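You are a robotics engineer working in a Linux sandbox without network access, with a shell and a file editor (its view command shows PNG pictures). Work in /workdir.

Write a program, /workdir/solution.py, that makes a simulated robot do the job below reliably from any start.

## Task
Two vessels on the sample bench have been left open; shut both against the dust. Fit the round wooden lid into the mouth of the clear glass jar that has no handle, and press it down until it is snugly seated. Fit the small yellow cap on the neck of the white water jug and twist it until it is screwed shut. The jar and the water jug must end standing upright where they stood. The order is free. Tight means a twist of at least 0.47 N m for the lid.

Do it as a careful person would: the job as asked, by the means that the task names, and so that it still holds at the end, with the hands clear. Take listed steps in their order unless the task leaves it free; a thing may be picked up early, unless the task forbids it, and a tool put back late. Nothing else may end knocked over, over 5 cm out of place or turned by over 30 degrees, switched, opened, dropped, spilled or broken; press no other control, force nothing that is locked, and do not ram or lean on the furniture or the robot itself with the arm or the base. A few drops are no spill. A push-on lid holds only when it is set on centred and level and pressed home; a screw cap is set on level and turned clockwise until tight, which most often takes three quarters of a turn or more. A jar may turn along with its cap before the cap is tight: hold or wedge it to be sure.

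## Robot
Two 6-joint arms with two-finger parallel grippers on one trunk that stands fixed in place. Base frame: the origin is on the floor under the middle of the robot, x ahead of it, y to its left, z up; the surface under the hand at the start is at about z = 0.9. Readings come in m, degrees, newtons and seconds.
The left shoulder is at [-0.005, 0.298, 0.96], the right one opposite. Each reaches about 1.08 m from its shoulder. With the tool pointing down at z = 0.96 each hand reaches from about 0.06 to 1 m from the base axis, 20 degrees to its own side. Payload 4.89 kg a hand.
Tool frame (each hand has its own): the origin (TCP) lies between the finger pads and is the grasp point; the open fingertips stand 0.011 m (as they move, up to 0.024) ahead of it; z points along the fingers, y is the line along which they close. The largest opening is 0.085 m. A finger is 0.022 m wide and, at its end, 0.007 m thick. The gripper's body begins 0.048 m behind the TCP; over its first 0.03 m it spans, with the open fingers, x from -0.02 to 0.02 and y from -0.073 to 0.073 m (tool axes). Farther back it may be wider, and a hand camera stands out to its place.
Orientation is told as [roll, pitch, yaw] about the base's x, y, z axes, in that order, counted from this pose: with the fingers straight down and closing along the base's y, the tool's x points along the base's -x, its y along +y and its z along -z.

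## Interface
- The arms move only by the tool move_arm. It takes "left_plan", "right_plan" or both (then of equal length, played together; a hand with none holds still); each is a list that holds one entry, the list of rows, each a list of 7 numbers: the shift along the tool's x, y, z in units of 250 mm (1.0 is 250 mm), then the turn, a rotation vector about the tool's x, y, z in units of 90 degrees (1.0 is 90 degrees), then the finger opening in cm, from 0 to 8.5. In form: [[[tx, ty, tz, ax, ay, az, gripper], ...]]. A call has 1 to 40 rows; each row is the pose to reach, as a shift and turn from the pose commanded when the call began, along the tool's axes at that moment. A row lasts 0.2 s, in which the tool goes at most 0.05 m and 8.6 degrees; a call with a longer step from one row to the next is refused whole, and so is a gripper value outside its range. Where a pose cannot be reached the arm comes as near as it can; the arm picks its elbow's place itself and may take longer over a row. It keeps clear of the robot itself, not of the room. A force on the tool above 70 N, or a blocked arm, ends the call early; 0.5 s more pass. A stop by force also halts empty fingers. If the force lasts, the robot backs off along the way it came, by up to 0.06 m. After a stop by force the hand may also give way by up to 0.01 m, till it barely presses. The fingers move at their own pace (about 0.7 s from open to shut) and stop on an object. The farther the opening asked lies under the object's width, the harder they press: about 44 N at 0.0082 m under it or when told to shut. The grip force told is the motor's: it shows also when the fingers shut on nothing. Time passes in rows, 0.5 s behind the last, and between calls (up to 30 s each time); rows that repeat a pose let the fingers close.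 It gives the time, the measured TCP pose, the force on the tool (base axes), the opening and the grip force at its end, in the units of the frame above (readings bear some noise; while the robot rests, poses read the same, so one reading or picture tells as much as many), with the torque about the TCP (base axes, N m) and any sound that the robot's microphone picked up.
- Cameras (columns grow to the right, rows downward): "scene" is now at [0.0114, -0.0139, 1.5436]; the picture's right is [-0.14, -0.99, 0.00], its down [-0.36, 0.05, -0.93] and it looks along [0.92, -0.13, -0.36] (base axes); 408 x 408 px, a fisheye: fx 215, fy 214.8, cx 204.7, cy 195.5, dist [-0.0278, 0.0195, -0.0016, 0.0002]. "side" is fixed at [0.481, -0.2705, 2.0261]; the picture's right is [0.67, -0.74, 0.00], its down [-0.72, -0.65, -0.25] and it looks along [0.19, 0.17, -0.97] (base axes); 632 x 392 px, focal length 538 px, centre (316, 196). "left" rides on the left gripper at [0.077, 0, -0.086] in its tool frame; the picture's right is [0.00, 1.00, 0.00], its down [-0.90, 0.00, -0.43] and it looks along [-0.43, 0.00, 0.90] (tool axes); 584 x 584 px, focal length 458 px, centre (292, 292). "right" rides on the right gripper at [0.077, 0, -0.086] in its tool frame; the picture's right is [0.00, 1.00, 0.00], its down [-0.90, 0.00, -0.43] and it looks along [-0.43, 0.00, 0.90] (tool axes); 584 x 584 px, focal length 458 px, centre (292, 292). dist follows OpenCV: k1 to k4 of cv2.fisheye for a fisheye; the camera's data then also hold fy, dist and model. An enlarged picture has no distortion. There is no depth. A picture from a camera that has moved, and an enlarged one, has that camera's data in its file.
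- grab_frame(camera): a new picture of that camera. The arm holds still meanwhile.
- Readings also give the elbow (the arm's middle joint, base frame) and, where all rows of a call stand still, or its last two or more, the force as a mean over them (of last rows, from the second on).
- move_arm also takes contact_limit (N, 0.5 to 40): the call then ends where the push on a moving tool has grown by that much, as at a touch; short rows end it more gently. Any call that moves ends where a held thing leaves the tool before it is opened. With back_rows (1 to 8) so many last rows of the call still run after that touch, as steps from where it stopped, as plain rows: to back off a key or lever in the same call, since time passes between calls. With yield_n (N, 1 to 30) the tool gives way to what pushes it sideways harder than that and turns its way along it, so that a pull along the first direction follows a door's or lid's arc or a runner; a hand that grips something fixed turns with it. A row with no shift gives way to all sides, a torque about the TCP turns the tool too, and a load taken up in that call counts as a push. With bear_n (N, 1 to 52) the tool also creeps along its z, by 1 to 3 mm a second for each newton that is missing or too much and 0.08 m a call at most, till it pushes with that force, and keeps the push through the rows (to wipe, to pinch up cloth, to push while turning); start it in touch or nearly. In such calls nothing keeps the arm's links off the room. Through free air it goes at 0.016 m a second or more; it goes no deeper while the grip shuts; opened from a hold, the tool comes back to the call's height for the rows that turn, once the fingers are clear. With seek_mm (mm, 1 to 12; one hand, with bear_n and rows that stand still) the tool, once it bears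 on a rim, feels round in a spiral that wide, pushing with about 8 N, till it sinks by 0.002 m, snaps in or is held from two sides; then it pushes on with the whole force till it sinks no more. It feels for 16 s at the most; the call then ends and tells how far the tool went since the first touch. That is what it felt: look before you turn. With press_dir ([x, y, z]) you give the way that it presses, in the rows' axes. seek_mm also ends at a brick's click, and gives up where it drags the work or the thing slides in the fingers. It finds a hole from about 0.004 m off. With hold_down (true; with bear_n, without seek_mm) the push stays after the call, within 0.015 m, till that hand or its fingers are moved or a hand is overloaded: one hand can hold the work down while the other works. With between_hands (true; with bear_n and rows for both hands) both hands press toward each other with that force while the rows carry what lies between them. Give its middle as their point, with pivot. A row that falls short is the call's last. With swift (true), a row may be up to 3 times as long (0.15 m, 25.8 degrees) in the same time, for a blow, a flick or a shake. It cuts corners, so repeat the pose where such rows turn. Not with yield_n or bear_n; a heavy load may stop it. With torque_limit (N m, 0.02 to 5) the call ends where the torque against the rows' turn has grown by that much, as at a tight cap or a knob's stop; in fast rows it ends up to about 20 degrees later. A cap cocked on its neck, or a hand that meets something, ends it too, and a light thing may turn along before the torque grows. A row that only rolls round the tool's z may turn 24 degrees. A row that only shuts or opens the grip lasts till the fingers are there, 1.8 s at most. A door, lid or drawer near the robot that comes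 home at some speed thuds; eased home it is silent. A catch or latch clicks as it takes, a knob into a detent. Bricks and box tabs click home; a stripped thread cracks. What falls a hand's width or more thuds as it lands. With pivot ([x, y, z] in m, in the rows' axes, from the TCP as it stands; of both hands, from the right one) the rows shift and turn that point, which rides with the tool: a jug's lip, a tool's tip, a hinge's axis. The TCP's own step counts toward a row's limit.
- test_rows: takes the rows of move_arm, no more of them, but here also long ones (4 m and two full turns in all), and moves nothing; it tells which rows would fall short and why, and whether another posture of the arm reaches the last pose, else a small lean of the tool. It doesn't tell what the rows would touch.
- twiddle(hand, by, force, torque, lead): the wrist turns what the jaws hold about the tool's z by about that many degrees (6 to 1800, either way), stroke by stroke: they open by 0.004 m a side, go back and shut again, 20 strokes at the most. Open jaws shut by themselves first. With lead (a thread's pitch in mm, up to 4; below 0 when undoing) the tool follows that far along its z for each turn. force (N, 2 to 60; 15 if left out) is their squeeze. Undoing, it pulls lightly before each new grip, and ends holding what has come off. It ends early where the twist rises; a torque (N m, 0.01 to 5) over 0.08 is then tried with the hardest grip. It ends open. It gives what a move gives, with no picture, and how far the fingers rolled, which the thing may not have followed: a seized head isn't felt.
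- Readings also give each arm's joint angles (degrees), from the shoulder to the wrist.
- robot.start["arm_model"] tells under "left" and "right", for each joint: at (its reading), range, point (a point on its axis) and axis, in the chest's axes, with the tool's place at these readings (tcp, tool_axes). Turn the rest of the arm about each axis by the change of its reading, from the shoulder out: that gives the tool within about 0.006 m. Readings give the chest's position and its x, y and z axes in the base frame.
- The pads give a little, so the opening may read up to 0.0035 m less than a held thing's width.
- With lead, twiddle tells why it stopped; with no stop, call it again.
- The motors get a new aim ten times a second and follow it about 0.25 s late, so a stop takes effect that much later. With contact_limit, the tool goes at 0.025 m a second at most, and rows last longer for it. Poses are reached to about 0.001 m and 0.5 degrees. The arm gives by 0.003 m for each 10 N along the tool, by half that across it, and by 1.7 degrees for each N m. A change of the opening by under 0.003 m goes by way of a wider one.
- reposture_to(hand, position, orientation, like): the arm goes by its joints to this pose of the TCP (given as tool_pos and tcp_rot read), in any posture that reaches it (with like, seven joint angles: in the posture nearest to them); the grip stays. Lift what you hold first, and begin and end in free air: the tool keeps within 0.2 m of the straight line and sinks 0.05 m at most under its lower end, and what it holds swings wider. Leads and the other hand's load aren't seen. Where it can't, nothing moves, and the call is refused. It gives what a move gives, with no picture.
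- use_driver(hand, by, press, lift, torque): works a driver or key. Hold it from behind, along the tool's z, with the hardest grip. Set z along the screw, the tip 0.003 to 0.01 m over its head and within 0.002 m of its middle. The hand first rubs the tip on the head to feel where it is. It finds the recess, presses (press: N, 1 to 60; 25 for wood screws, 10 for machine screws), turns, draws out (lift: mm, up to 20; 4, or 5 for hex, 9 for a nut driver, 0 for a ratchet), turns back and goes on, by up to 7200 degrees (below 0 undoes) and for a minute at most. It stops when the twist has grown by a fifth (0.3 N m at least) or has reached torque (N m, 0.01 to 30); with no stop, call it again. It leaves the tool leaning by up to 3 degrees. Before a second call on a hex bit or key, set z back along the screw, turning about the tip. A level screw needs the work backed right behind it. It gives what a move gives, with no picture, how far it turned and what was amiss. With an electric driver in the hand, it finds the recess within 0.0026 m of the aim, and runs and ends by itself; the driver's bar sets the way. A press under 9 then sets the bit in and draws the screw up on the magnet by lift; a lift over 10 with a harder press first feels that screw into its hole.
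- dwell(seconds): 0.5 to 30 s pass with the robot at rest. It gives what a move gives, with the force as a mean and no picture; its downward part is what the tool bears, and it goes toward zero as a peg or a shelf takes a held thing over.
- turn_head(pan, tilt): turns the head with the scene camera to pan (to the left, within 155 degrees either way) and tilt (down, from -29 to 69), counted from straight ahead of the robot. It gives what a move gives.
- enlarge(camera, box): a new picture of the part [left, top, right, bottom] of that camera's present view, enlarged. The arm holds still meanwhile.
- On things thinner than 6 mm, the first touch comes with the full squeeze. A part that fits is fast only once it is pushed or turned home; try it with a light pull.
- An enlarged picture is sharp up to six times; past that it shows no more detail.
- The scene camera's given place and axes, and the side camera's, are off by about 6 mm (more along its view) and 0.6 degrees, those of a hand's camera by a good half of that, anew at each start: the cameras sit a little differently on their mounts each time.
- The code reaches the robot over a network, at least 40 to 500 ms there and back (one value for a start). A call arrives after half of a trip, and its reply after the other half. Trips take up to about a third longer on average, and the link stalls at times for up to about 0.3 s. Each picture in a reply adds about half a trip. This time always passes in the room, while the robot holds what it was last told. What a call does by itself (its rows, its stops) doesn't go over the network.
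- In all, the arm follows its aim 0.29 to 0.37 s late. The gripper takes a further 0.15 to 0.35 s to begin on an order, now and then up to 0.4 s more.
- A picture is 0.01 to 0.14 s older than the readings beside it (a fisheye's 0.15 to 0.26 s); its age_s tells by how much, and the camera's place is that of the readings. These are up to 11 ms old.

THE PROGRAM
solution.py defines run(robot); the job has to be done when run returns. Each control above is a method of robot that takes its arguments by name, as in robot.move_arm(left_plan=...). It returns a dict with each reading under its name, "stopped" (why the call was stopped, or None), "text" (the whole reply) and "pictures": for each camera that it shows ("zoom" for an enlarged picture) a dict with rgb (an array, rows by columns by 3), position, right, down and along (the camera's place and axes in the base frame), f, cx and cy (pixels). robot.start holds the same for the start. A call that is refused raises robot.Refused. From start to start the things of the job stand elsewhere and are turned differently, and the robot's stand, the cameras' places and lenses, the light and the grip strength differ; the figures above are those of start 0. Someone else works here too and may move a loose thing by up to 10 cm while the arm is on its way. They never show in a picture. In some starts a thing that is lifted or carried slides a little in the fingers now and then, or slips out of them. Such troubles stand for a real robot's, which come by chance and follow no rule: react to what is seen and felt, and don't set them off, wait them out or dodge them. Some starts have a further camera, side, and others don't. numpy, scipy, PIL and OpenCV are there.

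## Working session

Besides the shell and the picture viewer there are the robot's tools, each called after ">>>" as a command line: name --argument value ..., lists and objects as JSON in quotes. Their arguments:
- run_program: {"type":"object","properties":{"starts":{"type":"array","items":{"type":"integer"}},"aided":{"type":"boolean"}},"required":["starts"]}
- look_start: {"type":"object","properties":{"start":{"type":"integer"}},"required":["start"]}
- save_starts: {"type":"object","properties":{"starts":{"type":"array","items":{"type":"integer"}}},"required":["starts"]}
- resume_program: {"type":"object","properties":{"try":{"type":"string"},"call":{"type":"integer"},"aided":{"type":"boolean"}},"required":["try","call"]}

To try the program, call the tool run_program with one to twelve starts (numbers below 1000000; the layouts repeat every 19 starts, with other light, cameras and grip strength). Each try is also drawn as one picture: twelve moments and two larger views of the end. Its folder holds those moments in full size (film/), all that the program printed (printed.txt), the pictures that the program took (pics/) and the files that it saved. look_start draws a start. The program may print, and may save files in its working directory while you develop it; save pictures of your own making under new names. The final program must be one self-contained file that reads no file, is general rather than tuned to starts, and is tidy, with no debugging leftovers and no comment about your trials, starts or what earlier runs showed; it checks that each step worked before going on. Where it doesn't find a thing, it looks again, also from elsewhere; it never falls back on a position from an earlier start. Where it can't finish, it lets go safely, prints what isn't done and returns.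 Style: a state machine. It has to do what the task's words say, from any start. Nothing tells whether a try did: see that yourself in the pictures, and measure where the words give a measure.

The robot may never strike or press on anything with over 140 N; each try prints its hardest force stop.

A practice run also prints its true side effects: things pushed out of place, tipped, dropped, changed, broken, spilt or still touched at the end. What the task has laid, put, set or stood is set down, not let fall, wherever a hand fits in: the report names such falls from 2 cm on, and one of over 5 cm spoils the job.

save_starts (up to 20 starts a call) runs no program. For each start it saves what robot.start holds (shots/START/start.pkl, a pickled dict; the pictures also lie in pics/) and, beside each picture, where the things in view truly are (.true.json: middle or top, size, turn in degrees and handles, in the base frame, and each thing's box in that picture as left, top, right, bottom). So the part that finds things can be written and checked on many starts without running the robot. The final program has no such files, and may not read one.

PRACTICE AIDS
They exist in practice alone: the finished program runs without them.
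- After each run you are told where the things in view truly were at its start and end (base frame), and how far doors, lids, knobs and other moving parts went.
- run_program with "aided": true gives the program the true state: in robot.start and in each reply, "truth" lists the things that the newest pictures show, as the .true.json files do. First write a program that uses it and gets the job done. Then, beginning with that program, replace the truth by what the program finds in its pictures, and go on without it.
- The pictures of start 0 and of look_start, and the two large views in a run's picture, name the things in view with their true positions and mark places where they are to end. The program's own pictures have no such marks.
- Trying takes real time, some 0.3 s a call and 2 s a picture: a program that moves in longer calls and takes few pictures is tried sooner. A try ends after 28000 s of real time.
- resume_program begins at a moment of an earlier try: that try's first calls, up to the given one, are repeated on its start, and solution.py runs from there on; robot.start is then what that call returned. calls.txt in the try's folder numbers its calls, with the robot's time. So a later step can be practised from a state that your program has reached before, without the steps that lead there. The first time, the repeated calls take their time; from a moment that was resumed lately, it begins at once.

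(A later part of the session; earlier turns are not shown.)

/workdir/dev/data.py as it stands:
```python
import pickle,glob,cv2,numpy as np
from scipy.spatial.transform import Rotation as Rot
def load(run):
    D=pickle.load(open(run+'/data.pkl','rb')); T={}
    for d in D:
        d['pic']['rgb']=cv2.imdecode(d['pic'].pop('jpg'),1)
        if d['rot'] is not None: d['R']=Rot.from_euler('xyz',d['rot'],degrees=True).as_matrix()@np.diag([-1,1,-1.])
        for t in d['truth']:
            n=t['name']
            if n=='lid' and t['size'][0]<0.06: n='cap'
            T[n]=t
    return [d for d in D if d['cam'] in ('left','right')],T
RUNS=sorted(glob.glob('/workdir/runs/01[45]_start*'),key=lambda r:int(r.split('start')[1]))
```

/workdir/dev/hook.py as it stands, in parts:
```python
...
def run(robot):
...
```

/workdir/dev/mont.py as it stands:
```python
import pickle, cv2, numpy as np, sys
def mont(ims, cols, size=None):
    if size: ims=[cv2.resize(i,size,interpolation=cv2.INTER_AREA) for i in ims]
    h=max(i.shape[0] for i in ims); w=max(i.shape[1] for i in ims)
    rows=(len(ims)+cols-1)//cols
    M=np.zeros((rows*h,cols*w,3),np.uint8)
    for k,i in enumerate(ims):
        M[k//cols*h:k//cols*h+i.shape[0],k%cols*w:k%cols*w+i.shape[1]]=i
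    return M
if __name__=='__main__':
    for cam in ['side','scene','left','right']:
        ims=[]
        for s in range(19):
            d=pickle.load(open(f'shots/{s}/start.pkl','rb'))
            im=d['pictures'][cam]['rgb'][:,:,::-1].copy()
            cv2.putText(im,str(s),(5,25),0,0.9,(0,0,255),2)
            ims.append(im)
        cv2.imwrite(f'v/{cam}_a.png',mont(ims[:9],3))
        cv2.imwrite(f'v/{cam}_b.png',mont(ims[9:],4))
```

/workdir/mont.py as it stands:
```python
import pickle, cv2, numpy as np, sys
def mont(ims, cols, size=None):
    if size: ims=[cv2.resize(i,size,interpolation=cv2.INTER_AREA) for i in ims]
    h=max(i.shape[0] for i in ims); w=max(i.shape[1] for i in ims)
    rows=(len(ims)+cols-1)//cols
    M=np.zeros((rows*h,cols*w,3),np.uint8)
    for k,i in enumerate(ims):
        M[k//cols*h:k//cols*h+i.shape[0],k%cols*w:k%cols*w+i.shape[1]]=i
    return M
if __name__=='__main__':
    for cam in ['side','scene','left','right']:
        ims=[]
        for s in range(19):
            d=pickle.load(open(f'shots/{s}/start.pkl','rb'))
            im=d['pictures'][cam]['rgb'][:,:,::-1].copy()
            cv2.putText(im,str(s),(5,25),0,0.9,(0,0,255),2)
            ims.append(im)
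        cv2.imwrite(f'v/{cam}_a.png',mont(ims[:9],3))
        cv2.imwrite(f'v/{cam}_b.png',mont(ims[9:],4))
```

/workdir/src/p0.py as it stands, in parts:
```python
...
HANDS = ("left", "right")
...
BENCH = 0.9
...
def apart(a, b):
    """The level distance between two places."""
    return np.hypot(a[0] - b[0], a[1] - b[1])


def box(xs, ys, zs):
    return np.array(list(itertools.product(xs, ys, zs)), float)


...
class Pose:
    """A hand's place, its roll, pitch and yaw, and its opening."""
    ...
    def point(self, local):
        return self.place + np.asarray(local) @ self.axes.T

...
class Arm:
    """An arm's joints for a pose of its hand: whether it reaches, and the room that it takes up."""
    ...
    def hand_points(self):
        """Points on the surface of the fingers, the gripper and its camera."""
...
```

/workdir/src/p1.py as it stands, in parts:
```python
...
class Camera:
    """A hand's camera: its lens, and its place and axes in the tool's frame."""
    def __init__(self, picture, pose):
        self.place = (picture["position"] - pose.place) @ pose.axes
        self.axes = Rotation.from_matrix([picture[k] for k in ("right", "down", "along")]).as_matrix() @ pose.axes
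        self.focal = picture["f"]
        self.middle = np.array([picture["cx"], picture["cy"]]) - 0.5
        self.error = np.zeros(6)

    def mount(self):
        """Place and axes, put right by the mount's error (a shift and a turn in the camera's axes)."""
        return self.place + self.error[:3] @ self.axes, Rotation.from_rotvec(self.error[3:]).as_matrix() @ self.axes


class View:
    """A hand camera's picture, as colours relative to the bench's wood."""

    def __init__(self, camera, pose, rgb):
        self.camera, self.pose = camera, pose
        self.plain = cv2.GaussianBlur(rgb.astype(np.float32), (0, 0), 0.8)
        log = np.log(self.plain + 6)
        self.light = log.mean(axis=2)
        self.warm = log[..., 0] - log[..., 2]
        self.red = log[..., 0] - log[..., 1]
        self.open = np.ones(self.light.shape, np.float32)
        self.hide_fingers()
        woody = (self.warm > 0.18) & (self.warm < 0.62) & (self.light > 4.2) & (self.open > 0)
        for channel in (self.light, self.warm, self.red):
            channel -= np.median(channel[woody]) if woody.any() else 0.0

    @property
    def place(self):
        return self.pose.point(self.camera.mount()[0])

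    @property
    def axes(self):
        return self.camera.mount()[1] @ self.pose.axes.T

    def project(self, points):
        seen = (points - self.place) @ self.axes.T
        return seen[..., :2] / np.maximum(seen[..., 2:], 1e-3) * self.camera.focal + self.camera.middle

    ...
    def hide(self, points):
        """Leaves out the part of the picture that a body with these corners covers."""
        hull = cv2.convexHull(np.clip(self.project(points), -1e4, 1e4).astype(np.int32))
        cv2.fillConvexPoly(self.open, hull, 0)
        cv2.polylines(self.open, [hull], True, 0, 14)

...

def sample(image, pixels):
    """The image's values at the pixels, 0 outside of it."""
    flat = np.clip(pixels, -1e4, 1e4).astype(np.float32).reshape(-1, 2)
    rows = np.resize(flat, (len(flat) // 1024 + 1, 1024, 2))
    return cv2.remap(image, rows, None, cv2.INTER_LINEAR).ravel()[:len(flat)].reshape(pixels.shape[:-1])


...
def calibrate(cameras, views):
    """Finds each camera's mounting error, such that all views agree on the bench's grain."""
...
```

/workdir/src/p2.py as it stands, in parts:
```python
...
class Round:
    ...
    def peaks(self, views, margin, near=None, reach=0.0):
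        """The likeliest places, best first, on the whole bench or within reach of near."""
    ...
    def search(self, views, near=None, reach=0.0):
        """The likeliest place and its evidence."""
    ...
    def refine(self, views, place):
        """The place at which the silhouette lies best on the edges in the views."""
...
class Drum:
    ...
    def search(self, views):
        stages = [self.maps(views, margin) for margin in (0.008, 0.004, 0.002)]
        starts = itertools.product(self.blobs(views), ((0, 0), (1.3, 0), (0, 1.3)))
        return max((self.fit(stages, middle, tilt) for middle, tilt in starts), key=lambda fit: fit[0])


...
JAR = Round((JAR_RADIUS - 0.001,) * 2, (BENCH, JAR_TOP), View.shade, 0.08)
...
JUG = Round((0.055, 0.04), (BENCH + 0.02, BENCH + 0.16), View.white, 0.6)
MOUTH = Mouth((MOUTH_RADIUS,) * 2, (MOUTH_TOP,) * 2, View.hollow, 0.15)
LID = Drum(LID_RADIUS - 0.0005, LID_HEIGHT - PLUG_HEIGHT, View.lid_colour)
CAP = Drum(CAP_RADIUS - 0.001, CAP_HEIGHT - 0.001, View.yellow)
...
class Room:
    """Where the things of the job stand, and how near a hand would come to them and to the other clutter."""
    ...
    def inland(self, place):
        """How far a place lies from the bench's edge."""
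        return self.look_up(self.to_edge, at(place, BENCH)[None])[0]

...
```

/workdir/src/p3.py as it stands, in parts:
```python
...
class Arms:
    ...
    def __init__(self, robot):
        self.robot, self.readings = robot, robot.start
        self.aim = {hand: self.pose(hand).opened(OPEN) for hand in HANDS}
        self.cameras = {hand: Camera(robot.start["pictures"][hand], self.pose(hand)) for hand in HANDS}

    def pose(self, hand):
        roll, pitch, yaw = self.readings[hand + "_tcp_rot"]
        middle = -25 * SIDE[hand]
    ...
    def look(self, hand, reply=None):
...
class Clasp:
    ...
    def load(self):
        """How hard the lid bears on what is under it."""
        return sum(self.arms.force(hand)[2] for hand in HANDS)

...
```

View /workdir/v/a.png

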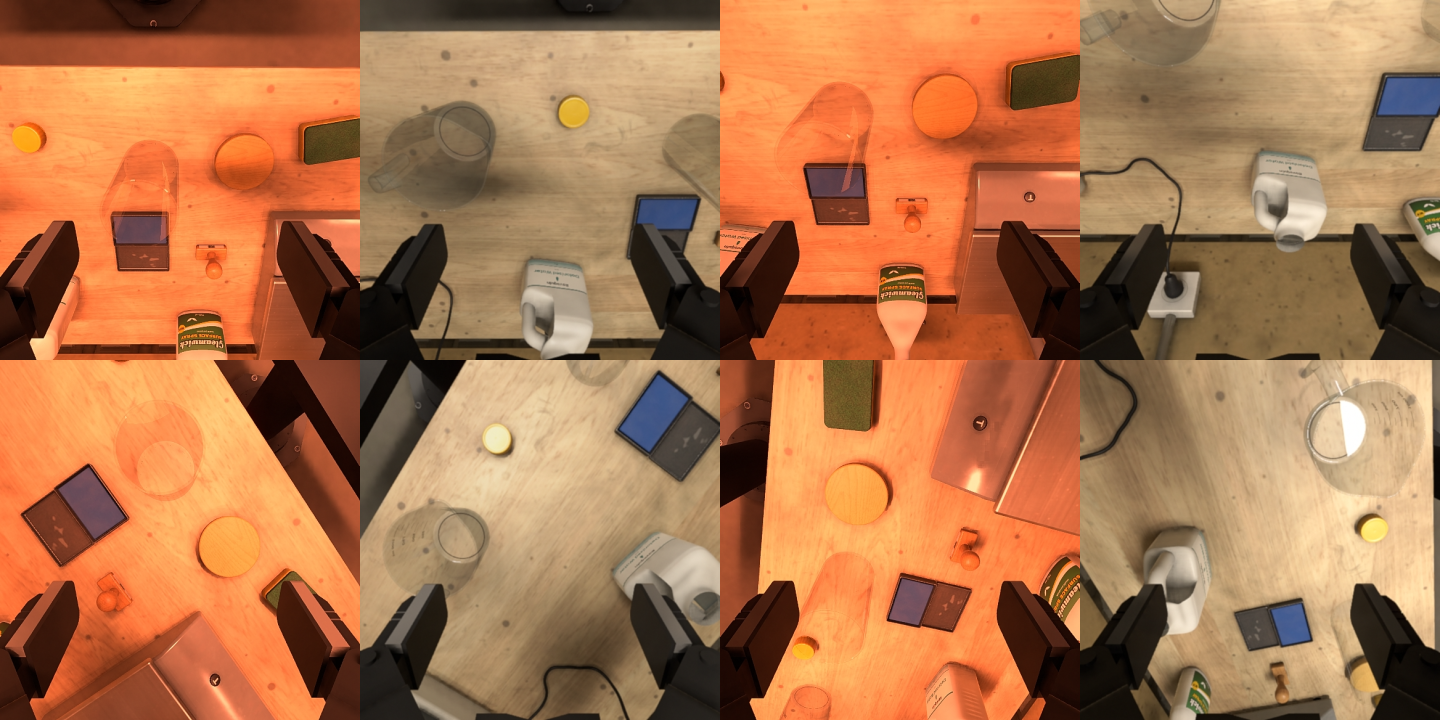

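```bash
cd /workdir; ls shots | wc -l; ls shots | tr '\n' ' '; ls shots/0 shots/0/pics; rm -rf runs/055_start2012/pics/[1-9][0-9][0-9]*; du -sh runs/055_start2012; ls -la runs/055_start2012; cat dev/vis.py
```

```text
19
0 1 10 11 12 13 14 15 16 17 18 2 3 4 5 6 7 8 9 shots/0:
pics
start.pkl

shots/0/pics:
000_left.json
000_left.png
000_left.true.json
000_right.json
000_right.png
000_right.true.json
000_scene.json
000_scene.png
000_scene.true.json
000_side.json
000_side.png
000_side.true.json
277M	runs/055_start2012
total 263308
drwxr-xr-x   4 agent agent      4096 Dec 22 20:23 .
drwxr-xr-x 123 agent agent      4096 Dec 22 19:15 ..
-rw-r--r--   1 agent agent       293 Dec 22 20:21 cal.pkl
-rw-r--r--   1 agent agent     28841 Jan  1  1970 calls.txt
-rw-r--r--   1 agent agent 268076664 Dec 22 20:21 data.pkl
drwxr-xr-x   2 agent agent      4096 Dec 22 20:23 film
-rw-r--r--   1 agent agent   1203784 Jan  1  1970 film.png
-rw-r--r--   1 agent agent    135839 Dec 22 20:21 log.txt
drwxr-xr-x   2 agent agent     53248 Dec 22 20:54 pics
-rw-r--r--   1 agent agent      2050 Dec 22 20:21 printed.txt
-rw-r--r--   1 agent agent     86591 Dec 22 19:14 solution.py
import glob
exec(''.join(open(f).read() for f in sorted(glob.glob('/workdir/src/p[0-9].py'))))
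from data import load,RUNS
from mont import mont
import time,sys
np.set_printoptions(precision=2,suppress=True,linewidth=160)
import pickle
def mkall(D):
    C={}; V=[]
    for d in D:
        pose=Pose(d['pos'],d['rot'],d['w'])
        if d['cam'] not in C: C[d['cam']]=Camera(d['pic'],pose)
        v=View(C[d['cam']],pose,d['pic']['rgb']); v.rgb=d['pic']['rgb']; v.hand=d['cam']; v.tag=d['cam'][0]+d['tag']; V.append(v)
    return C,V
def cal(run):
    D,T=load(run); C,V=mkall(D); E=pickle.load(open('/workdir/dev/cal.pkl','rb'))[run]
    for h in C: C[h].error=E[h]
    return V,T
```

>>> save_starts --starts '[2012,3001,3002,3003,3004,3005,3006,3007,3008,3009,3010,3011,3012,3013,3014,3015,3016,3017,3018,3019]'

```text
shots/2012: start.pkl, pics/000_scene.true.json, pics/000_right.true.json, pics/000_left.true.json, pics/000_side.true.json
shots/3001: start.pkl, pics/000_scene.true.json, pics/000_right.true.json, pics/000_left.true.json, pics/000_side.true.json
shots/3002: start.pkl, pics/000_scene.true.json, pics/000_right.true.json, pics/000_left.true.json, pics/000_side.true.json
shots/3003: start.pkl, pics/000_scene.true.json, pics/000_right.true.json, pics/000_left.true.json, pics/000_side.true.json
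shots/3004: start.pkl, pics/000_scene.true.json, pics/000_right.true.json, pics/000_left.true.json, pics/000_side.true.json
shots/3005: start.pkl, pics/000_scene.true.json, pics/000_right.true.json, pics/000_left.true.json, pics/000_side.true.json
shots/3006: start.pkl, pics/000_scene.true.json, pics/000_right.true.json, pics/000_left.true.json, pics/000_side.true.json
shots/3007: start.pkl, pics/000_scene.true.json, pics/000_right.true.json, pics/000_left.true.json, pics/000_side.true.json
shots/3008: start.pkl, pics/000_scene.true.json, pics/000_right.true.json, pics/000_left.true.json, pics/000_side.true.json
shots/3009: start.pkl, pics/000_scene.true.json, pics/000_right.true.json, pics/000_left.true.json, pics/000_side.true.json
shots/3010: start.pkl, pics/000_scene.true.json, pics/000_right.true.json, pics/000_left.true.json, pics/000_side.true.json
shots/3011: start.pkl, pics/000_scene.true.json, pics/000_right.true.json, pics/000_left.true.json, pics/000_side.true.json
shots/3012: start.pkl, pics/000_scene.true.json, pics/000_right.true.json, pics/000_left.true.json, pics/000_side.true.json
shots/3013: start.pkl, pics/000_scene.true.json, pics/000_right.true.json, pics/000_left.true.json, pics/000_side.true.json
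shots/3014: start.pkl, pics/000_scene.true.json, pics/000_right.true.json, pics/000_left.true.json, pics/000_side.true.json
shots/3015: start.pkl, pics/000_scene.true.json, pics/000_right.true.json, pics/000_left.true.json, pics/000_side.true.json
shots/3016: start.pkl, pics/000_scene.true.json, pics/000_right.true.json, pics/000_left.true.json, pics/000_side.true.json
shots/3017: start.pkl, pics/000_scene.true.json, pics/000_right.true.json, pics/000_left.true.json, pics/000_side.true.json
shots/3018: start.pkl, pics/000_scene.true.json, pics/000_right.true.json, pics/000_left.true.json, pics/000_side.true.json
shots/3019: start.pkl, pics/000_scene.true.json, pics/000_right.true.json, pics/000_left.true.json, pics/000_side.true.json
```

>>> save_starts --starts '[3020,3021,3022,3023,3024,3025,3026,3027,3028,3029,3030,3031,3032,3033,3034,3035,3036,3037,3038,3039]'

```text
shots/3020: start.pkl, pics/000_scene.true.json, pics/000_right.true.json, pics/000_left.true.json, pics/000_side.true.json
shots/3021: start.pkl, pics/000_scene.true.json, pics/000_right.true.json, pics/000_left.true.json, pics/000_side.true.json
shots/3022: start.pkl, pics/000_scene.true.json, pics/000_right.true.json, pics/000_left.true.json, pics/000_side.true.json
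shots/3023: start.pkl, pics/000_scene.true.json, pics/000_right.true.json, pics/000_left.true.json, pics/000_side.true.json
shots/3024: start.pkl, pics/000_scene.true.json, pics/000_right.true.json, pics/000_left.true.json, pics/000_side.true.json
shots/3025: start.pkl, pics/000_scene.true.json, pics/000_right.true.json, pics/000_left.true.json, pics/000_side.true.json
shots/3026: start.pkl, pics/000_scene.true.json, pics/000_right.true.json, pics/000_left.true.json, pics/000_side.true.json
shots/3027: start.pkl, pics/000_scene.true.json, pics/000_right.true.json, pics/000_left.true.json, pics/000_side.true.json
shots/3028: start.pkl, pics/000_scene.true.json, pics/000_right.true.json, pics/000_left.true.json, pics/000_side.true.json
shots/3029: start.pkl, pics/000_scene.true.json, pics/000_right.true.json, pics/000_left.true.json, pics/000_side.true.json
shots/3030: start.pkl, pics/000_scene.true.json, pics/000_right.true.json, pics/000_left.true.json, pics/000_side.true.json
shots/3031: start.pkl, pics/000_scene.true.json, pics/000_right.true.json, pics/000_left.true.json, pics/000_side.true.json
shots/3032: start.pkl, pics/000_scene.true.json, pics/000_right.true.json, pics/000_left.true.json, pics/000_side.true.json
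shots/3033: start.pkl, pics/000_scene.true.json, pics/000_right.true.json, pics/000_left.true.json, pics/000_side.true.json
shots/3034: start.pkl, pics/000_scene.true.json, pics/000_right.true.json, pics/000_left.true.json, pics/000_side.true.json
shots/3035: start.pkl, pics/000_scene.true.json, pics/000_right.true.json, pics/000_left.true.json, pics/000_side.true.json
shots/3036: start.pkl, pics/000_scene.true.json, pics/000_right.true.json, pics/000_left.true.json, pics/000_side.true.json
shots/3037: start.pkl, pics/000_scene.true.json, pics/000_right.true.json, pics/000_left.true.json, pics/000_side.true.json
shots/3038: start.pkl, pics/000_scene.true.json, pics/000_right.true.json, pics/000_left.true.json, pics/000_side.true.json
shots/3039: start.pkl, pics/000_scene.true.json, pics/000_right.true.json, pics/000_left.true.json, pics/000_side.true.json
```

>>> save_starts --starts '[3040,3041,3042,3043,3044,3045,3046,3047,3048,3049,3050,3051,3052,3053,3054,3055,3056,3057,3058,3059]'

```text
shots/3040: start.pkl, pics/000_scene.true.json, pics/000_right.true.json, pics/000_left.true.json, pics/000_side.true.json
shots/3041: start.pkl, pics/000_scene.true.json, pics/000_right.true.json, pics/000_left.true.json, pics/000_side.true.json
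shots/3042: start.pkl, pics/000_scene.true.json, pics/000_right.true.json, pics/000_left.true.json, pics/000_side.true.json
shots/3043: start.pkl, pics/000_scene.true.json, pics/000_right.true.json, pics/000_left.true.json, pics/000_side.true.json
shots/3044: start.pkl, pics/000_scene.true.json, pics/000_right.true.json, pics/000_left.true.json, pics/000_side.true.json
shots/3045: start.pkl, pics/000_scene.true.json, pics/000_right.true.json, pics/000_left.true.json, pics/000_side.true.json
shots/3046: start.pkl, pics/000_scene.true.json, pics/000_right.true.json, pics/000_left.true.json, pics/000_side.true.json
shots/3047: start.pkl, pics/000_scene.true.json, pics/000_right.true.json, pics/000_left.true.json, pics/000_side.true.json
shots/3048: start.pkl, pics/000_scene.true.json, pics/000_right.true.json, pics/000_left.true.json, pics/000_side.true.json
shots/3049: start.pkl, pics/000_scene.true.json, pics/000_right.true.json, pics/000_left.true.json, pics/000_side.true.json
shots/3050: start.pkl, pics/000_scene.true.json, pics/000_right.true.json, pics/000_left.true.json, pics/000_side.true.json
shots/3051: start.pkl, pics/000_scene.true.json, pics/000_right.true.json, pics/000_left.true.json, pics/000_side.true.json
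shots/3052: start.pkl, pics/000_scene.true.json, pics/000_right.true.json, pics/000_left.true.json, pics/000_side.true.json
shots/3053: start.pkl, pics/000_scene.true.json, pics/000_right.true.json, pics/000_left.true.json, pics/000_side.true.json
shots/3054: start.pkl, pics/000_scene.true.json, pics/000_right.true.json, pics/000_left.true.json, pics/000_side.true.json
shots/3055: start.pkl, pics/000_scene.true.json, pics/000_right.true.json, pics/000_left.true.json, pics/000_side.true.json
shots/3056: start.pkl, pics/000_scene.true.json, pics/000_right.true.json, pics/000_left.true.json, pics/000_side.true.json
shots/3057: start.pkl, pics/000_scene.true.json, pics/000_right.true.json, pics/000_left.true.json, pics/000_side.true.json
shots/3058: start.pkl, pics/000_scene.true.json, pics/000_right.true.json, pics/000_left.true.json, pics/000_side.true.json
shots/3059: start.pkl, pics/000_scene.true.json, pics/000_right.true.json, pics/000_left.true.json, pics/000_side.true.json
```

>>> save_starts --starts '[3060,3061,3062,3063,3064,3065,3066,3067,3068,3069,3070,3071,3072,3073,3074,3075,3076,3077,3078,3079]'

```text
shots/3060: start.pkl, pics/000_scene.true.json, pics/000_right.true.json, pics/000_left.true.json, pics/000_side.true.json
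shots/3061: start.pkl, pics/000_scene.true.json, pics/000_right.true.json, pics/000_left.true.json, pics/000_side.true.json
shots/3062: start.pkl, pics/000_scene.true.json, pics/000_right.true.json, pics/000_left.true.json, pics/000_side.true.json
shots/3063: start.pkl, pics/000_scene.true.json, pics/000_right.true.json, pics/000_left.true.json, pics/000_side.true.json
shots/3064: start.pkl, pics/000_scene.true.json, pics/000_right.true.json, pics/000_left.true.json, pics/000_side.true.json
shots/3065: start.pkl, pics/000_scene.true.json, pics/000_right.true.json, pics/000_left.true.json, pics/000_side.true.json
shots/3066: start.pkl, pics/000_scene.true.json, pics/000_right.true.json, pics/000_left.true.json, pics/000_side.true.json
shots/3067: start.pkl, pics/000_scene.true.json, pics/000_right.true.json, pics/000_left.true.json, pics/000_side.true.json
shots/3068: start.pkl, pics/000_scene.true.json, pics/000_right.true.json, pics/000_left.true.json, pics/000_side.true.json
shots/3069: start.pkl, pics/000_scene.true.json, pics/000_right.true.json, pics/000_left.true.json, pics/000_side.true.json
shots/3070: start.pkl, pics/000_scene.true.json, pics/000_right.true.json, pics/000_left.true.json, pics/000_side.true.json
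shots/3071: start.pkl, pics/000_scene.true.json, pics/000_right.true.json, pics/000_left.true.json, pics/000_side.true.json
shots/3072: start.pkl, pics/000_scene.true.json, pics/000_right.true.json, pics/000_left.true.json, pics/000_side.true.json
shots/3073: start.pkl, pics/000_scene.true.json, pics/000_right.true.json, pics/000_left.true.json, pics/000_side.true.json
shots/3074: start.pkl, pics/000_scene.true.json, pics/000_right.true.json, pics/000_left.true.json, pics/000_side.true.json
shots/3075: start.pkl, pics/000_scene.true.json, pics/000_right.true.json, pics/000_left.true.json, pics/000_side.true.json
shots/3076: start.pkl, pics/000_scene.true.json, pics/000_right.true.json, pics/000_left.true.json, pics/000_side.true.json
shots/3077: start.pkl, pics/000_scene.true.json, pics/000_right.true.json, pics/000_left.true.json, pics/000_side.true.json
shots/3078: start.pkl, pics/000_scene.true.json, pics/000_right.true.json, pics/000_left.true.json, pics/000_side.true.json
shots/3079: start.pkl, pics/000_scene.true.json, pics/000_right.true.json, pics/000_left.true.json, pics/000_side.true.json
```

>>> save_starts --starts '[3080,3081,3082,3083,3084,3085,3086,3087,3088,3089,3090,3091,3092,3093,3094,3095,3096,3097,3098,3099]'

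```text
shots/3080: start.pkl, pics/000_scene.true.json, pics/000_right.true.json, pics/000_left.true.json, pics/000_side.true.json
shots/3081: start.pkl, pics/000_scene.true.json, pics/000_right.true.json, pics/000_left.true.json, pics/000_side.true.json
shots/3082: start.pkl, pics/000_scene.true.json, pics/000_right.true.json, pics/000_left.true.json, pics/000_side.true.json
shots/3083: start.pkl, pics/000_scene.true.json, pics/000_right.true.json, pics/000_left.true.json, pics/000_side.true.json
shots/3084: start.pkl, pics/000_scene.true.json, pics/000_right.true.json, pics/000_left.true.json, pics/000_side.true.json
shots/3085: start.pkl, pics/000_scene.true.json, pics/000_right.true.json, pics/000_left.true.json, pics/000_side.true.json
shots/3086: start.pkl, pics/000_scene.true.json, pics/000_right.true.json, pics/000_left.true.json, pics/000_side.true.json
shots/3087: start.pkl, pics/000_scene.true.json, pics/000_right.true.json, pics/000_left.true.json, pics/000_side.true.json
shots/3088: start.pkl, pics/000_scene.true.json, pics/000_right.true.json, pics/000_left.true.json, pics/000_side.true.json
shots/3089: start.pkl, pics/000_scene.true.json, pics/000_right.true.json, pics/000_left.true.json, pics/000_side.true.json
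shots/3090: start.pkl, pics/000_scene.true.json, pics/000_right.true.json, pics/000_left.true.json, pics/000_side.true.json
shots/3091: start.pkl, pics/000_scene.true.json, pics/000_right.true.json, pics/000_left.true.json, pics/000_side.true.json
shots/3092: start.pkl, pics/000_scene.true.json, pics/000_right.true.json, pics/000_left.true.json, pics/000_side.true.json
shots/3093: start.pkl, pics/000_scene.true.json, pics/000_right.true.json, pics/000_left.true.json, pics/000_side.true.json
shots/3094: start.pkl, pics/000_scene.true.json, pics/000_right.true.json, pics/000_left.true.json, pics/000_side.true.json
shots/3095: start.pkl, pics/000_scene.true.json, pics/000_right.true.json, pics/000_left.true.json, pics/000_side.true.json
shots/3096: start.pkl, pics/000_scene.true.json, pics/000_right.true.json, pics/000_left.true.json, pics/000_side.true.json
shots/3097: start.pkl, pics/000_scene.true.json, pics/000_right.true.json, pics/000_left.true.json, pics/000_side.true.json
shots/3098: start.pkl, pics/000_scene.true.json, pics/000_right.true.json, pics/000_left.true.json, pics/000_side.true.json
shots/3099: start.pkl, pics/000_scene.true.json, pics/000_right.true.json, pics/000_left.true.json, pics/000_side.true.json
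```

```bash
cd /workdir; cat > dev/casts.py <<'E'
import glob,json,cv2,numpy as np,re,pickle
rows=[]; seen=set()
for f in sorted(glob.glob('/workdir/shots/*/pics/000_*.png'))+sorted(glob.glob('/workdir/runs/*/pics/000_*.png')):
    s=int(re.search(r'(?:shots/|start)(\d+)',f)[1]); cam=f.split('_')[-1][:-4]
    if (s,cam) in seen or cam not in('left','right','side','scene'): continue
    p=json.load(open(f[:-3]+'json')); im=cv2.imread(f)[...,::-1]
    g=np.stack(np.meshgrid(np.arange(.42,.9,.01),np.arange(-.4,.3,.01),[.9]),-1).reshape(-1,3)
    q=(g-p['position'])@np.array([p['right'],p['down'],p['along']]).T; q=q[q[:,2]>0.05]; u=(q[:,:2]/q[:,2:]*p['f']+[p['cx'],p['cy']]).astype(int)
    ok=(u>=0).all(1)&(u[:,0]<im.shape[1])&(u[:,1]<(360 if cam in('left','right') else im.shape[0]))
    if ok.sum()<100: continue
    seen.add((s,cam)); c=im[u[ok,1],u[ok,0]].astype(float); c=c[c.sum(1)>np.percentile(c.sum(1),40)]; m=np.median(c,0); l=np.log(m+6)
    rows.append((s,cam,*m,l[0]-l[2],l[0]-l[1],l.mean(),(c.max(1)>=250).mean(),f))
pickle.dump(rows,open('/workdir/dev/casts.pkl','wb'))
for cam in (('left','right'),('side',),('scene',)):
    R=[r for r in rows if r[1] in cam]; A=np.array([r[5:9] for r in R]); print(cam,len(R)); 
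    for k,n in enumerate(('warm','red','light','clip')): print(' ',n,np.percentile(A[:,k],[0,1,5,25,50,75,95,99,100]).round(2))
    for r in R:
        if not(0.15<r[5]<0.62) or not(-0.02<r[6]<0.25) or r[8]>0.3 or r[7]<4.5: print('   ',r[0],r[1],np.array(r[2:5]).astype(int),np.round(r[5:9],2))
E
python3 dev/casts.py
```

```text
('left', 'right') 338
  warm [0.21 0.25 0.28 0.33 0.37 0.41 0.48 0.52 1.15]
  red [0.05 0.06 0.08 0.11 0.13 0.15 0.18 0.2  0.55]
  light [4.71 4.8  4.93 5.03 5.11 5.18 5.29 5.36 5.45]
  clip [0.   0.   0.   0.   0.   0.   0.08 0.57 0.99]
    11 right [254 222 167] [0.41 0.13 5.38 0.76]
    2012 left [255 145  77] [1.15 0.55 5.   0.99]
    3019 left [233 200 154] [0.4  0.15 5.29 0.31]
    3039 left [239 212 166] [0.35 0.12 5.34 0.31]
    3046 left [245 212 165] [0.38 0.14 5.35 0.4 ]
    3065 right [253 214 166] [0.41 0.16 5.37 0.61]
    70 right [254 238 191] [0.28 0.06 5.45 0.7 ]
    111 right [250 217 173] [0.36 0.14 5.38 0.5 ]
('side',) 169
  warm [0.18 0.2  0.23 0.29 0.34 0.38 0.44 0.51 0.6 ]
  red [0.   0.03 0.06 0.1  0.12 0.13 0.16 0.2  0.25]
  light [4.95 4.97 4.99 5.09 5.15 5.23 5.31 5.36 5.49]
  clip [0.   0.   0.   0.   0.   0.02 0.13 0.36 0.96]
    11 side [255 254 206] [0.21 0.   5.49 0.96]
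    3021 side [251 222 176] [0.35 0.12 5.39 0.57]
    3023 side [220 170 128] [0.52 0.25 5.16 0.04]
('scene',) 169
  warm [0.15 0.19 0.26 0.32 0.35 0.39 0.45 0.47 0.48]
  red [-0.01  0.03  0.08  0.1   0.12  0.14  0.16  0.18  0.19]
  light [4.94 4.96 5.05 5.15 5.19 5.28 5.38 5.42 5.51]
  clip [0.   0.   0.   0.   0.   0.05 0.46 0.73 1.  ]
    14 scene [254 215 161] [0.44 0.16 5.36 0.72]
    3011 scene [243 218 175] [0.32 0.11 5.38 0.36]
    3012 scene [248 226 174] [0.34 0.09 5.39 0.47]
    3015 scene [171 173 147] [ 0.15 -0.01  5.13  0.  ]
    3021 scene [252 232 181] [0.32 0.08 5.42 0.61]
    3047 scene [248 222 185] [0.29 0.11 5.41 0.47]
    3064 scene [253 222 169] [0.39 0.13 5.38 0.6 ]
    3065 scene [240 211 165] [0.36 0.13 5.34 0.35]
    3066 scene [247 215 164] [0.4  0.14 5.36 0.42]
    3074 scene [254 232 188] [0.29 0.09 5.43 0.74]
    3080 scene [255 255 215] [0.17 0.   5.51 1.  ]
    3083 scene [241 206 154] [0.43 0.15 5.31 0.35]
    3089 scene [247 211 158] [0.43 0.15 5.34 0.43]
    9 scene [239 210 164] [0.37 0.13 5.34 0.32]
    61 scene [248 208 154] [0.46 0.17 5.33 0.48]
    79 scene [248 219 182] [0.3  0.12 5.4  0.45]
    100 scene [246 217 168] [0.37 0.12 5.37 0.42]
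    2009 scene [254 227 176] [0.36 0.11 5.41 0.7 ]
```

```bash
cd /workdir; cp -r src bak/src_v3; python3 - <<'E'
p='src/p1.py'; s=open(p).read()
s=s.replace("""        self.error = np.zeros(6)
""","""        self.error, self.gains = np.zeros(6), np.ones(3, np.float32)
""")
s=s.replace("""    \"\"\"A hand camera's picture, as colours relative to the bench's wood.\"\"\"

    def __init__(self, camera, pose, rgb):
        self.camera, self.pose = camera, pose
        self.plain = cv2.GaussianBlur(rgb.astype(np.float32), (0, 0), 0.8)
        log = np.log(self.plain + 6)
""","""    \"\"\"A hand camera's picture, as colours relative to the bench's wood.\"\"\"

    WOOD = np.array([190, 166, 129], np.float32)

    def __init__(self, camera, pose, rgb):
        self.camera, self.pose = camera, pose
        self.plain = cv2.GaussianBlur(self.restored(rgb), (0, 0), 0.8)
        log = np.log(self.plain + 6)
""")
s=s.replace("""    @property
    def place(self):
        return self.pose.point(self.camera.mount()[0])
""","""    def restored(self, rgb):
        \"\"\"The picture without the camera's cast; where its red is burnt out, that is told from the green and blue.\"\"\"
        red, green, blue = cv2.split(rgb * self.camera.gains)
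        likely = 1.07 * green * np.minimum((green + 6) / (blue + 6), 1.8) ** 0.25
        return cv2.merge([np.where(rgb[..., 0] > 250, np.maximum(red, likely), red), green, blue])

    @property
    def place(self):
        return self.pose.point(self.camera.mount()[0])
""")
s=s.replace("""def sample(image, pixels):
""","""def balance(view, rgb):
    \"\"\"Sets the gains of a view's camera, such that the bench in its picture has the colour of wood.\"\"\"
    pixels = view.project(box(np.arange(0.42, 0.9, 0.005), np.arange(-0.4, 0.3, 0.005), (BENCH,)))
    colours = np.column_stack([sample(channel, pixels) for channel in cv2.split(cv2.blur(rgb + np.float32(1), (3, 3)))])
    colours = colours[sample(view.open, pixels) > 0.9]
    if len(colours) > 400:
        _, green, blue = np.median(colours[colours[:, 1] >= np.percentile(colours[:, 1], 40)], axis=0)
        wood = colours[(abs(np.log(colours[:, 2] / colours[:, 1] * green / blue)) < 0.08) & (colours[:, 1] > green / 2)]
        red = green * np.percentile(wood[:, 0] / wood[:, 1], 50 + 45 * (wood[:, 0] > 250).mean())
        view.camera.gains = View.WOOD / np.float32([red, green, blue])


def sample(image, pixels):
""")
open(p,'w').write(s)
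p='src/p3.py'; s=open(p).read()
s=s.replace("""        self.cameras = {hand: Camera(robot.start["pictures"][hand], self.pose(hand)) for hand in HANDS}
""","""        self.cameras = {hand: Camera(robot.start["pictures"][hand], self.pose(hand)) for hand in HANDS}
        for hand in HANDS:
            balance(self.look(hand, robot.start), robot.start["pictures"][hand]["rgb"])
""")
open(p,'w').write(s)
E
cat > dev/cast2.py <<'E'
import sys,glob,pickle,os
exec(''.join(open(f).read() for f in sorted(glob.glob('/workdir/%s/p[0-9].py'%os.environ.get('SRC','src')))))
np.set_printoptions(precision=1,suppress=True,linewidth=160)
CASTS={'none':(1,1,1),'warm':(1.45,.87,.59),'cold':(.62,.95,1.45),'dark':(.4,.4,.4),'bright':(1.4,1.4,1.4),'green':(.8,1.25,.8)}
def load(run,cast={},n=12):
    pk='/workdir/dev/c_%s.pkl'%run
    if not os.path.exists(pk): pickle.dump(pickle.load(open('/workdir/runs/'+run+'/data.pkl','rb'))[:n],open(pk,'wb'))
    D=pickle.load(open(pk,'rb')); C={}; V=[]; T={}
    for d in D:
        pose=Pose(d['pos'],d['rot'],d['w']); h=d['cam']; rgb=np.uint8(np.clip(cv2.imdecode(d['pic']['jpg'],1)*np.array(CASTS[cast.get(h,'none')]),0,255))
        for t in d['truth']: T.setdefault('cap' if t['name']=='lid' and t['size'][0]<0.06 else t['name'],np.array(t['centre']))
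        if h not in C:
            C[h]=Camera(d['pic'],pose)
            if 'balance' in globals(): balance(View(C[h],pose,rgb),rgb)
        v=View(C[h],pose,rgb); v.rgb=rgb; v.n=int(d['tag']); v.h=h
        if 'all' in d:
            o=HANDS[h=='left']; P=Arm(o,Pose(d['all'][o+'_tool_pos'],d['all'][o+'_tcp_rot'],d['all'][o+'_width'])).hand_points()
            if ((P-v.place)@v.axes[2]).min()>0.02: v.hide(P)
        V.append(v)
    return C,V,T
def ev(run,cast={},T0=None):
    C,V,T=load(run,cast); T=T0 or T; S=V[:8]; calibrate(list(C.values()),S); o=[]
    p,e=JAR.search(S); p=JAR.refine(S,p); o.append('jar %.2f %s'%(e,(p-T['sample jar'][:2])*1000))
    for n,s in (('lid',LID),('cap',CAP)):
        e,m,a=s.search(S); o.append('%s %.2f %s'%(n,e,(m-T[n])*1000))
    j=T['deionised water jug'][:2]; r=Room(S,{}); g=[p for p in JUG.peaks(S,0.03) if r.inland(p)>0]
    o.append('jug#%s'%[k for k,p in enumerate(g) if apart(p,j)<0.1][:1])
    if not T0: p,e=MOUTH.search(V[8:10],j,0.13); o.append('mouth %.2f %s'%(e,(MOUTH.refine(V[8:10],p)-j)*1000))
    print(run[-7:],*cast.items(),*o,flush=True)
if __name__=='__main__':
    if sys.argv[1]=='2012':
        ev('055_start2012',T0={'sample jar':np.array([0.494,0.049,0.982]),'deionised water jug':np.array([0.778,-0.177,0.999]),'lid':np.array([0.48,0.21,0.913]),'cap':np.array([0.44,-0.15,0.911])})
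    for r in sys.argv[2].split(','):
        for c in sys.argv[3].split(','):
            ev(r,{} if c=='none' else {h:c for h in HANDS})
E
cd dev; (SRC=bak/src_v3 python3 cast2.py x 048_start71,048_start72,048_start73,048_start75,048_start78 none > /tmp/old.txt 2>&1 &) ; python3 cast2.py 2012 048_start71,048_start72,048_start73,048_start75,048_start78 none; echo old; cat /tmp/old.txt
```

```text
art2012 jar 0.70 [0.6 0.2] lid 0.60 [ 0.  -0.3  4.3] cap 0.73 [0.  0.6 0.6] jug#[0]
start71 jar 0.69 [-0.3 -0.4] lid 0.72 [ 0.1 -0.2  2.7] cap 0.67 [-0.1 -0.3  1. ] jug#[0] mouth 0.85 [-0.2 -0.5]
start72 jar 0.72 [-0.2 -0.2] lid 0.75 [ 0.2 -0.4  3.2] cap 0.67 [-0.6 -0.   0.8] jug#[0] mouth 0.89 [-0.4 -0.7]
start73 jar 0.73 [-0.  -0.1] lid 0.73 [-0.1  0.2  4.2] cap 0.74 [-0.5  0.4  0.9] jug#[0] mouth 0.91 [-0.5  0.3]
start75 jar 0.68 [ 0.1 -0.5] lid 0.68 [ 0.  -0.6  3.7] cap 0.66 [0.1 0.2 1.4] jug#[0] mouth 0.91 [ 0.3 -0.5]
start78 jar 0.74 [ 0.1 -0.1] lid 0.78 [-0.1  0.   2.7] cap 0.88 [ 0.2 -0.  -0.2] jug#[0] mouth 0.91 [ 0.3 -0.5]
old
start71 jar 0.69 [-0.4 -0.4] lid 0.71 [ 0.1 -0.2  2.6] cap 0.86 [-0.5 -0.3  0.9] jug#[0] mouth 0.85 [-0.3 -0.5]
start72 jar 0.72 [-0.2 -0.2] lid 0.76 [ 0.2 -0.3  3.2] cap 0.80 [-0.4 -0.2  0.4] jug#[0] mouth 0.89 [-0.4 -0.7]
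start73 jar 0.73 [-0.1 -0.1] lid 0.73 [-0.1  0.2  4.1] cap 0.76 [-0.5  0.5  0.9] jug#[0] mouth 0.91 [-0.5  0.3]
start75 jar 0.68 [ 0.1 -0.5] lid 0.68 [-0.  -0.5  3.8] cap 0.80 [0.6 0.2 1.1] jug#[0] mouth 0.91 [ 0.2 -0.5]
start78 jar 0.74 [ 0.1 -0.2] lid 0.77 [-0.1 -0.   2.8] cap 0.88 [ 0.2 -0.1 -0.3] jug#[0] mouth 0.91 [ 0.3 -0.5]
```

```bash
cd /workdir; python3 - <<'E'
p='src/p1.py'; s=open(p).read()
s=s.replace("""        \"\"\"The picture without the camera's cast; where its red is burnt out, that is told from the green and blue.\"\"\"
        red, green, blue = cv2.split(rgb * self.camera.gains)
        likely = 1.07 * green * np.minimum((green + 6) / (blue + 6), 1.8) ** 0.25
        return cv2.merge([np.where(rgb[..., 0] > 250, np.maximum(red, likely), red), green, blue])
""","""        \"\"\"The picture without the camera's cast; where only its red is burnt out, the green and blue tell it.\"\"\"
        red, green, blue = cv2.split(rgb * self.camera.gains)
        likely = 1.07 * green * np.minimum((green + 6) / (blue + 6), 1.6) ** 0.25
        burnt = (rgb[..., 0] > 250) & (rgb[..., 1] < 215)
        return cv2.merge([np.where(burnt, np.maximum(red, likely), red), green, blue])
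""")
open(p,'w').write(s)
E
cd dev; (python3 cast2.py x 048_start71,048_start73,048_start75 cold,dark,bright,green > /tmp/b.txt 2>&1 &) ; python3 cast2.py 2012 048_start71,048_start72,048_start73,048_start75,048_start78 none,warm; sleep 15; cat /tmp/b.txt
```

```text
art2012 jar 0.70 [0.7 0.3] lid 0.60 [-0.  -0.3  4.5] cap 0.79 [0.1 0.4 0.4] jug#[0]
start71 jar 0.69 [-0.3 -0.4] lid 0.72 [ 0.1 -0.2  2.6] cap 0.86 [-0.5 -0.3  0.8] jug#[0] mouth 0.85 [-0.3 -0.4]
start71 ('left', 'warm') ('right', 'warm') jar 0.69 [-0.4 -0.4] lid 0.67 [-1.1  0.8  5.7] cap 0.73 [-0.2 -0.3  1.1] jug#[0] mouth 0.87 [-0.4 -0.6]
start72 jar 0.72 [-0.2 -0.2] lid 0.75 [ 0.2 -0.4  3.1] cap 0.78 [-0.3 -0.  -0.1] jug#[0] mouth 0.89 [-0.4 -0.7]
start72 ('left', 'warm') ('right', 'warm') jar 0.72 [-0.2 -0.2] lid 0.75 [ 0.2 -0.4  3.2] cap 0.69 [-0.6 -0.1  0.8] jug#[0] mouth 0.90 [-0.4 -0.7]
start73 jar 0.73 [-0.  -0.1] lid 0.73 [-0.2  0.1  4.2] cap 0.79 [-0.5  0.3  0.4] jug#[0] mouth 0.91 [-0.5  0.3]
start73 ('left', 'warm') ('right', 'warm') jar 0.73 [ 0.  -0.1] lid 0.71 [-0.1  0.2  4. ] cap 0.72 [-0.5  0.5  1.2] jug#[0] mouth 0.91 [-0.5  0.3]
start75 jar 0.68 [ 0.1 -0.5] lid 0.68 [-0.1 -0.5  3.8] cap 0.81 [0.5 0.1 1.1] jug#[0] mouth 0.91 [ 0.2 -0.5]
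start75 ('left', 'warm') ('right', 'warm') jar 0.68 [ 0.1 -0.5] lid 0.67 [ 0.  -0.2  3. ] cap 0.72 [0.6 0.1 1. ] jug#[0] mouth 0.91 [ 0.3 -0.5]
start78 jar 0.74 [ 0.1 -0.1] lid 0.78 [-0.1  0.   2.7] cap 0.89 [ 0.3 -0.1 -0.2] jug#[0] mouth 0.91 [ 0.3 -0.5]
start78 ('left', 'warm') ('right', 'warm') jar 0.74 [ 0.1 -0.1] lid 0.75 [-0.2 -0.   2.7] cap 0.86 [ 0.3 -0.  -0.3] jug#[0] mouth 0.91 [ 0.3 -0.5]
start71 ('left', 'cold') ('right', 'cold') jar 0.69 [-0.3 -0.4] lid 0.72 [ 0.1 -0.1  2.6] cap 0.86 [-0.6 -0.4  1.3] jug#[0] mouth 0.85 [-0.4 -0.3]
start71 ('left', 'dark') ('right', 'dark') jar 0.69 [-0.4 -0.4] lid 0.71 [ 0.  -0.2  2.8] cap 0.87 [-0.5 -0.3  1. ] jug#[0] mouth 0.85 [-0.3 -0.5]
start71 ('left', 'bright') ('right', 'bright') jar 0.57 [1.1 0.4] lid 0.39 [-1.2 -0.2  9.6] cap 0.66 [-0.2 -0.3  1.6] jug#[] mouth 0.56 [-0.2 -0.6]
start71 ('left', 'green') ('right', 'green') jar 0.68 [-0.3 -0.3] lid 0.72 [ 0.1 -0.2  2.5] cap 0.63 [-0.4 -0.1  0.4] jug#[0] mouth 0.85 [-0.4 -0.2]
start73 ('left', 'cold') ('right', 'cold') jar 0.74 [-0.1 -0.1] lid 0.73 [-0.1  0.2  4. ] cap 0.76 [-0.5  0.4  0.8] jug#[0] mouth 0.91 [-0.5  0.3]
start73 ('left', 'dark') ('right', 'dark') jar 0.73 [-0.1 -0.1] lid 0.72 [-0.2  0.2  4. ] cap 0.76 [-0.5  0.4  0.8] jug#[0] mouth 0.91 [-0.5  0.3]
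start73 ('left', 'bright') ('right', 'bright') jar 0.69 [1.1 0.3] lid 0.49 [1.3 0.6 2.2] cap 0.77 [-0.4  0.5  2. ] jug#[0] mouth 0.91 [-0.4  0.1]
start73 ('left', 'green') ('right', 'green') jar 0.73 [-0.  -0.1] lid 0.73 [-0.2  0.2  4.2] cap 0.69 [-0.6  0.5  1.3] jug#[0] mouth 0.91 [-0.5  0.3]
start75 ('left', 'cold') ('right', 'cold') jar 0.68 [ 0.1 -0.5] lid 0.68 [-0.1 -0.5  3.7] cap 0.85 [0.2 0.  1.4] jug#[0] mouth 0.91 [ 0.3 -0.5]
start75 ('left', 'dark') ('right', 'dark') jar 0.68 [ 0.1 -0.5] lid 0.68 [-0.1 -0.5  3.6] cap 0.85 [0.2 0.  1.3] jug#[0] mouth 0.91 [ 0.3 -0.5]
start75 ('left', 'bright') ('right', 'bright') jar 0.64 [0.2 0.2] lid 0.52 [-0.6 -0.8  6.9] cap 0.67 [-0.3  0.6  1.4] jug#[] mouth 0.91 [-0.3 -0.4]
start75 ('left', 'green') ('right', 'green') jar 0.68 [ 0.1 -0.6] lid 0.68 [-0.1 -0.5  3.6] cap 0.60 [-0.1  0.2  1.6] jug#[0] mouth 0.91 [ 0.1 -0.6]
```

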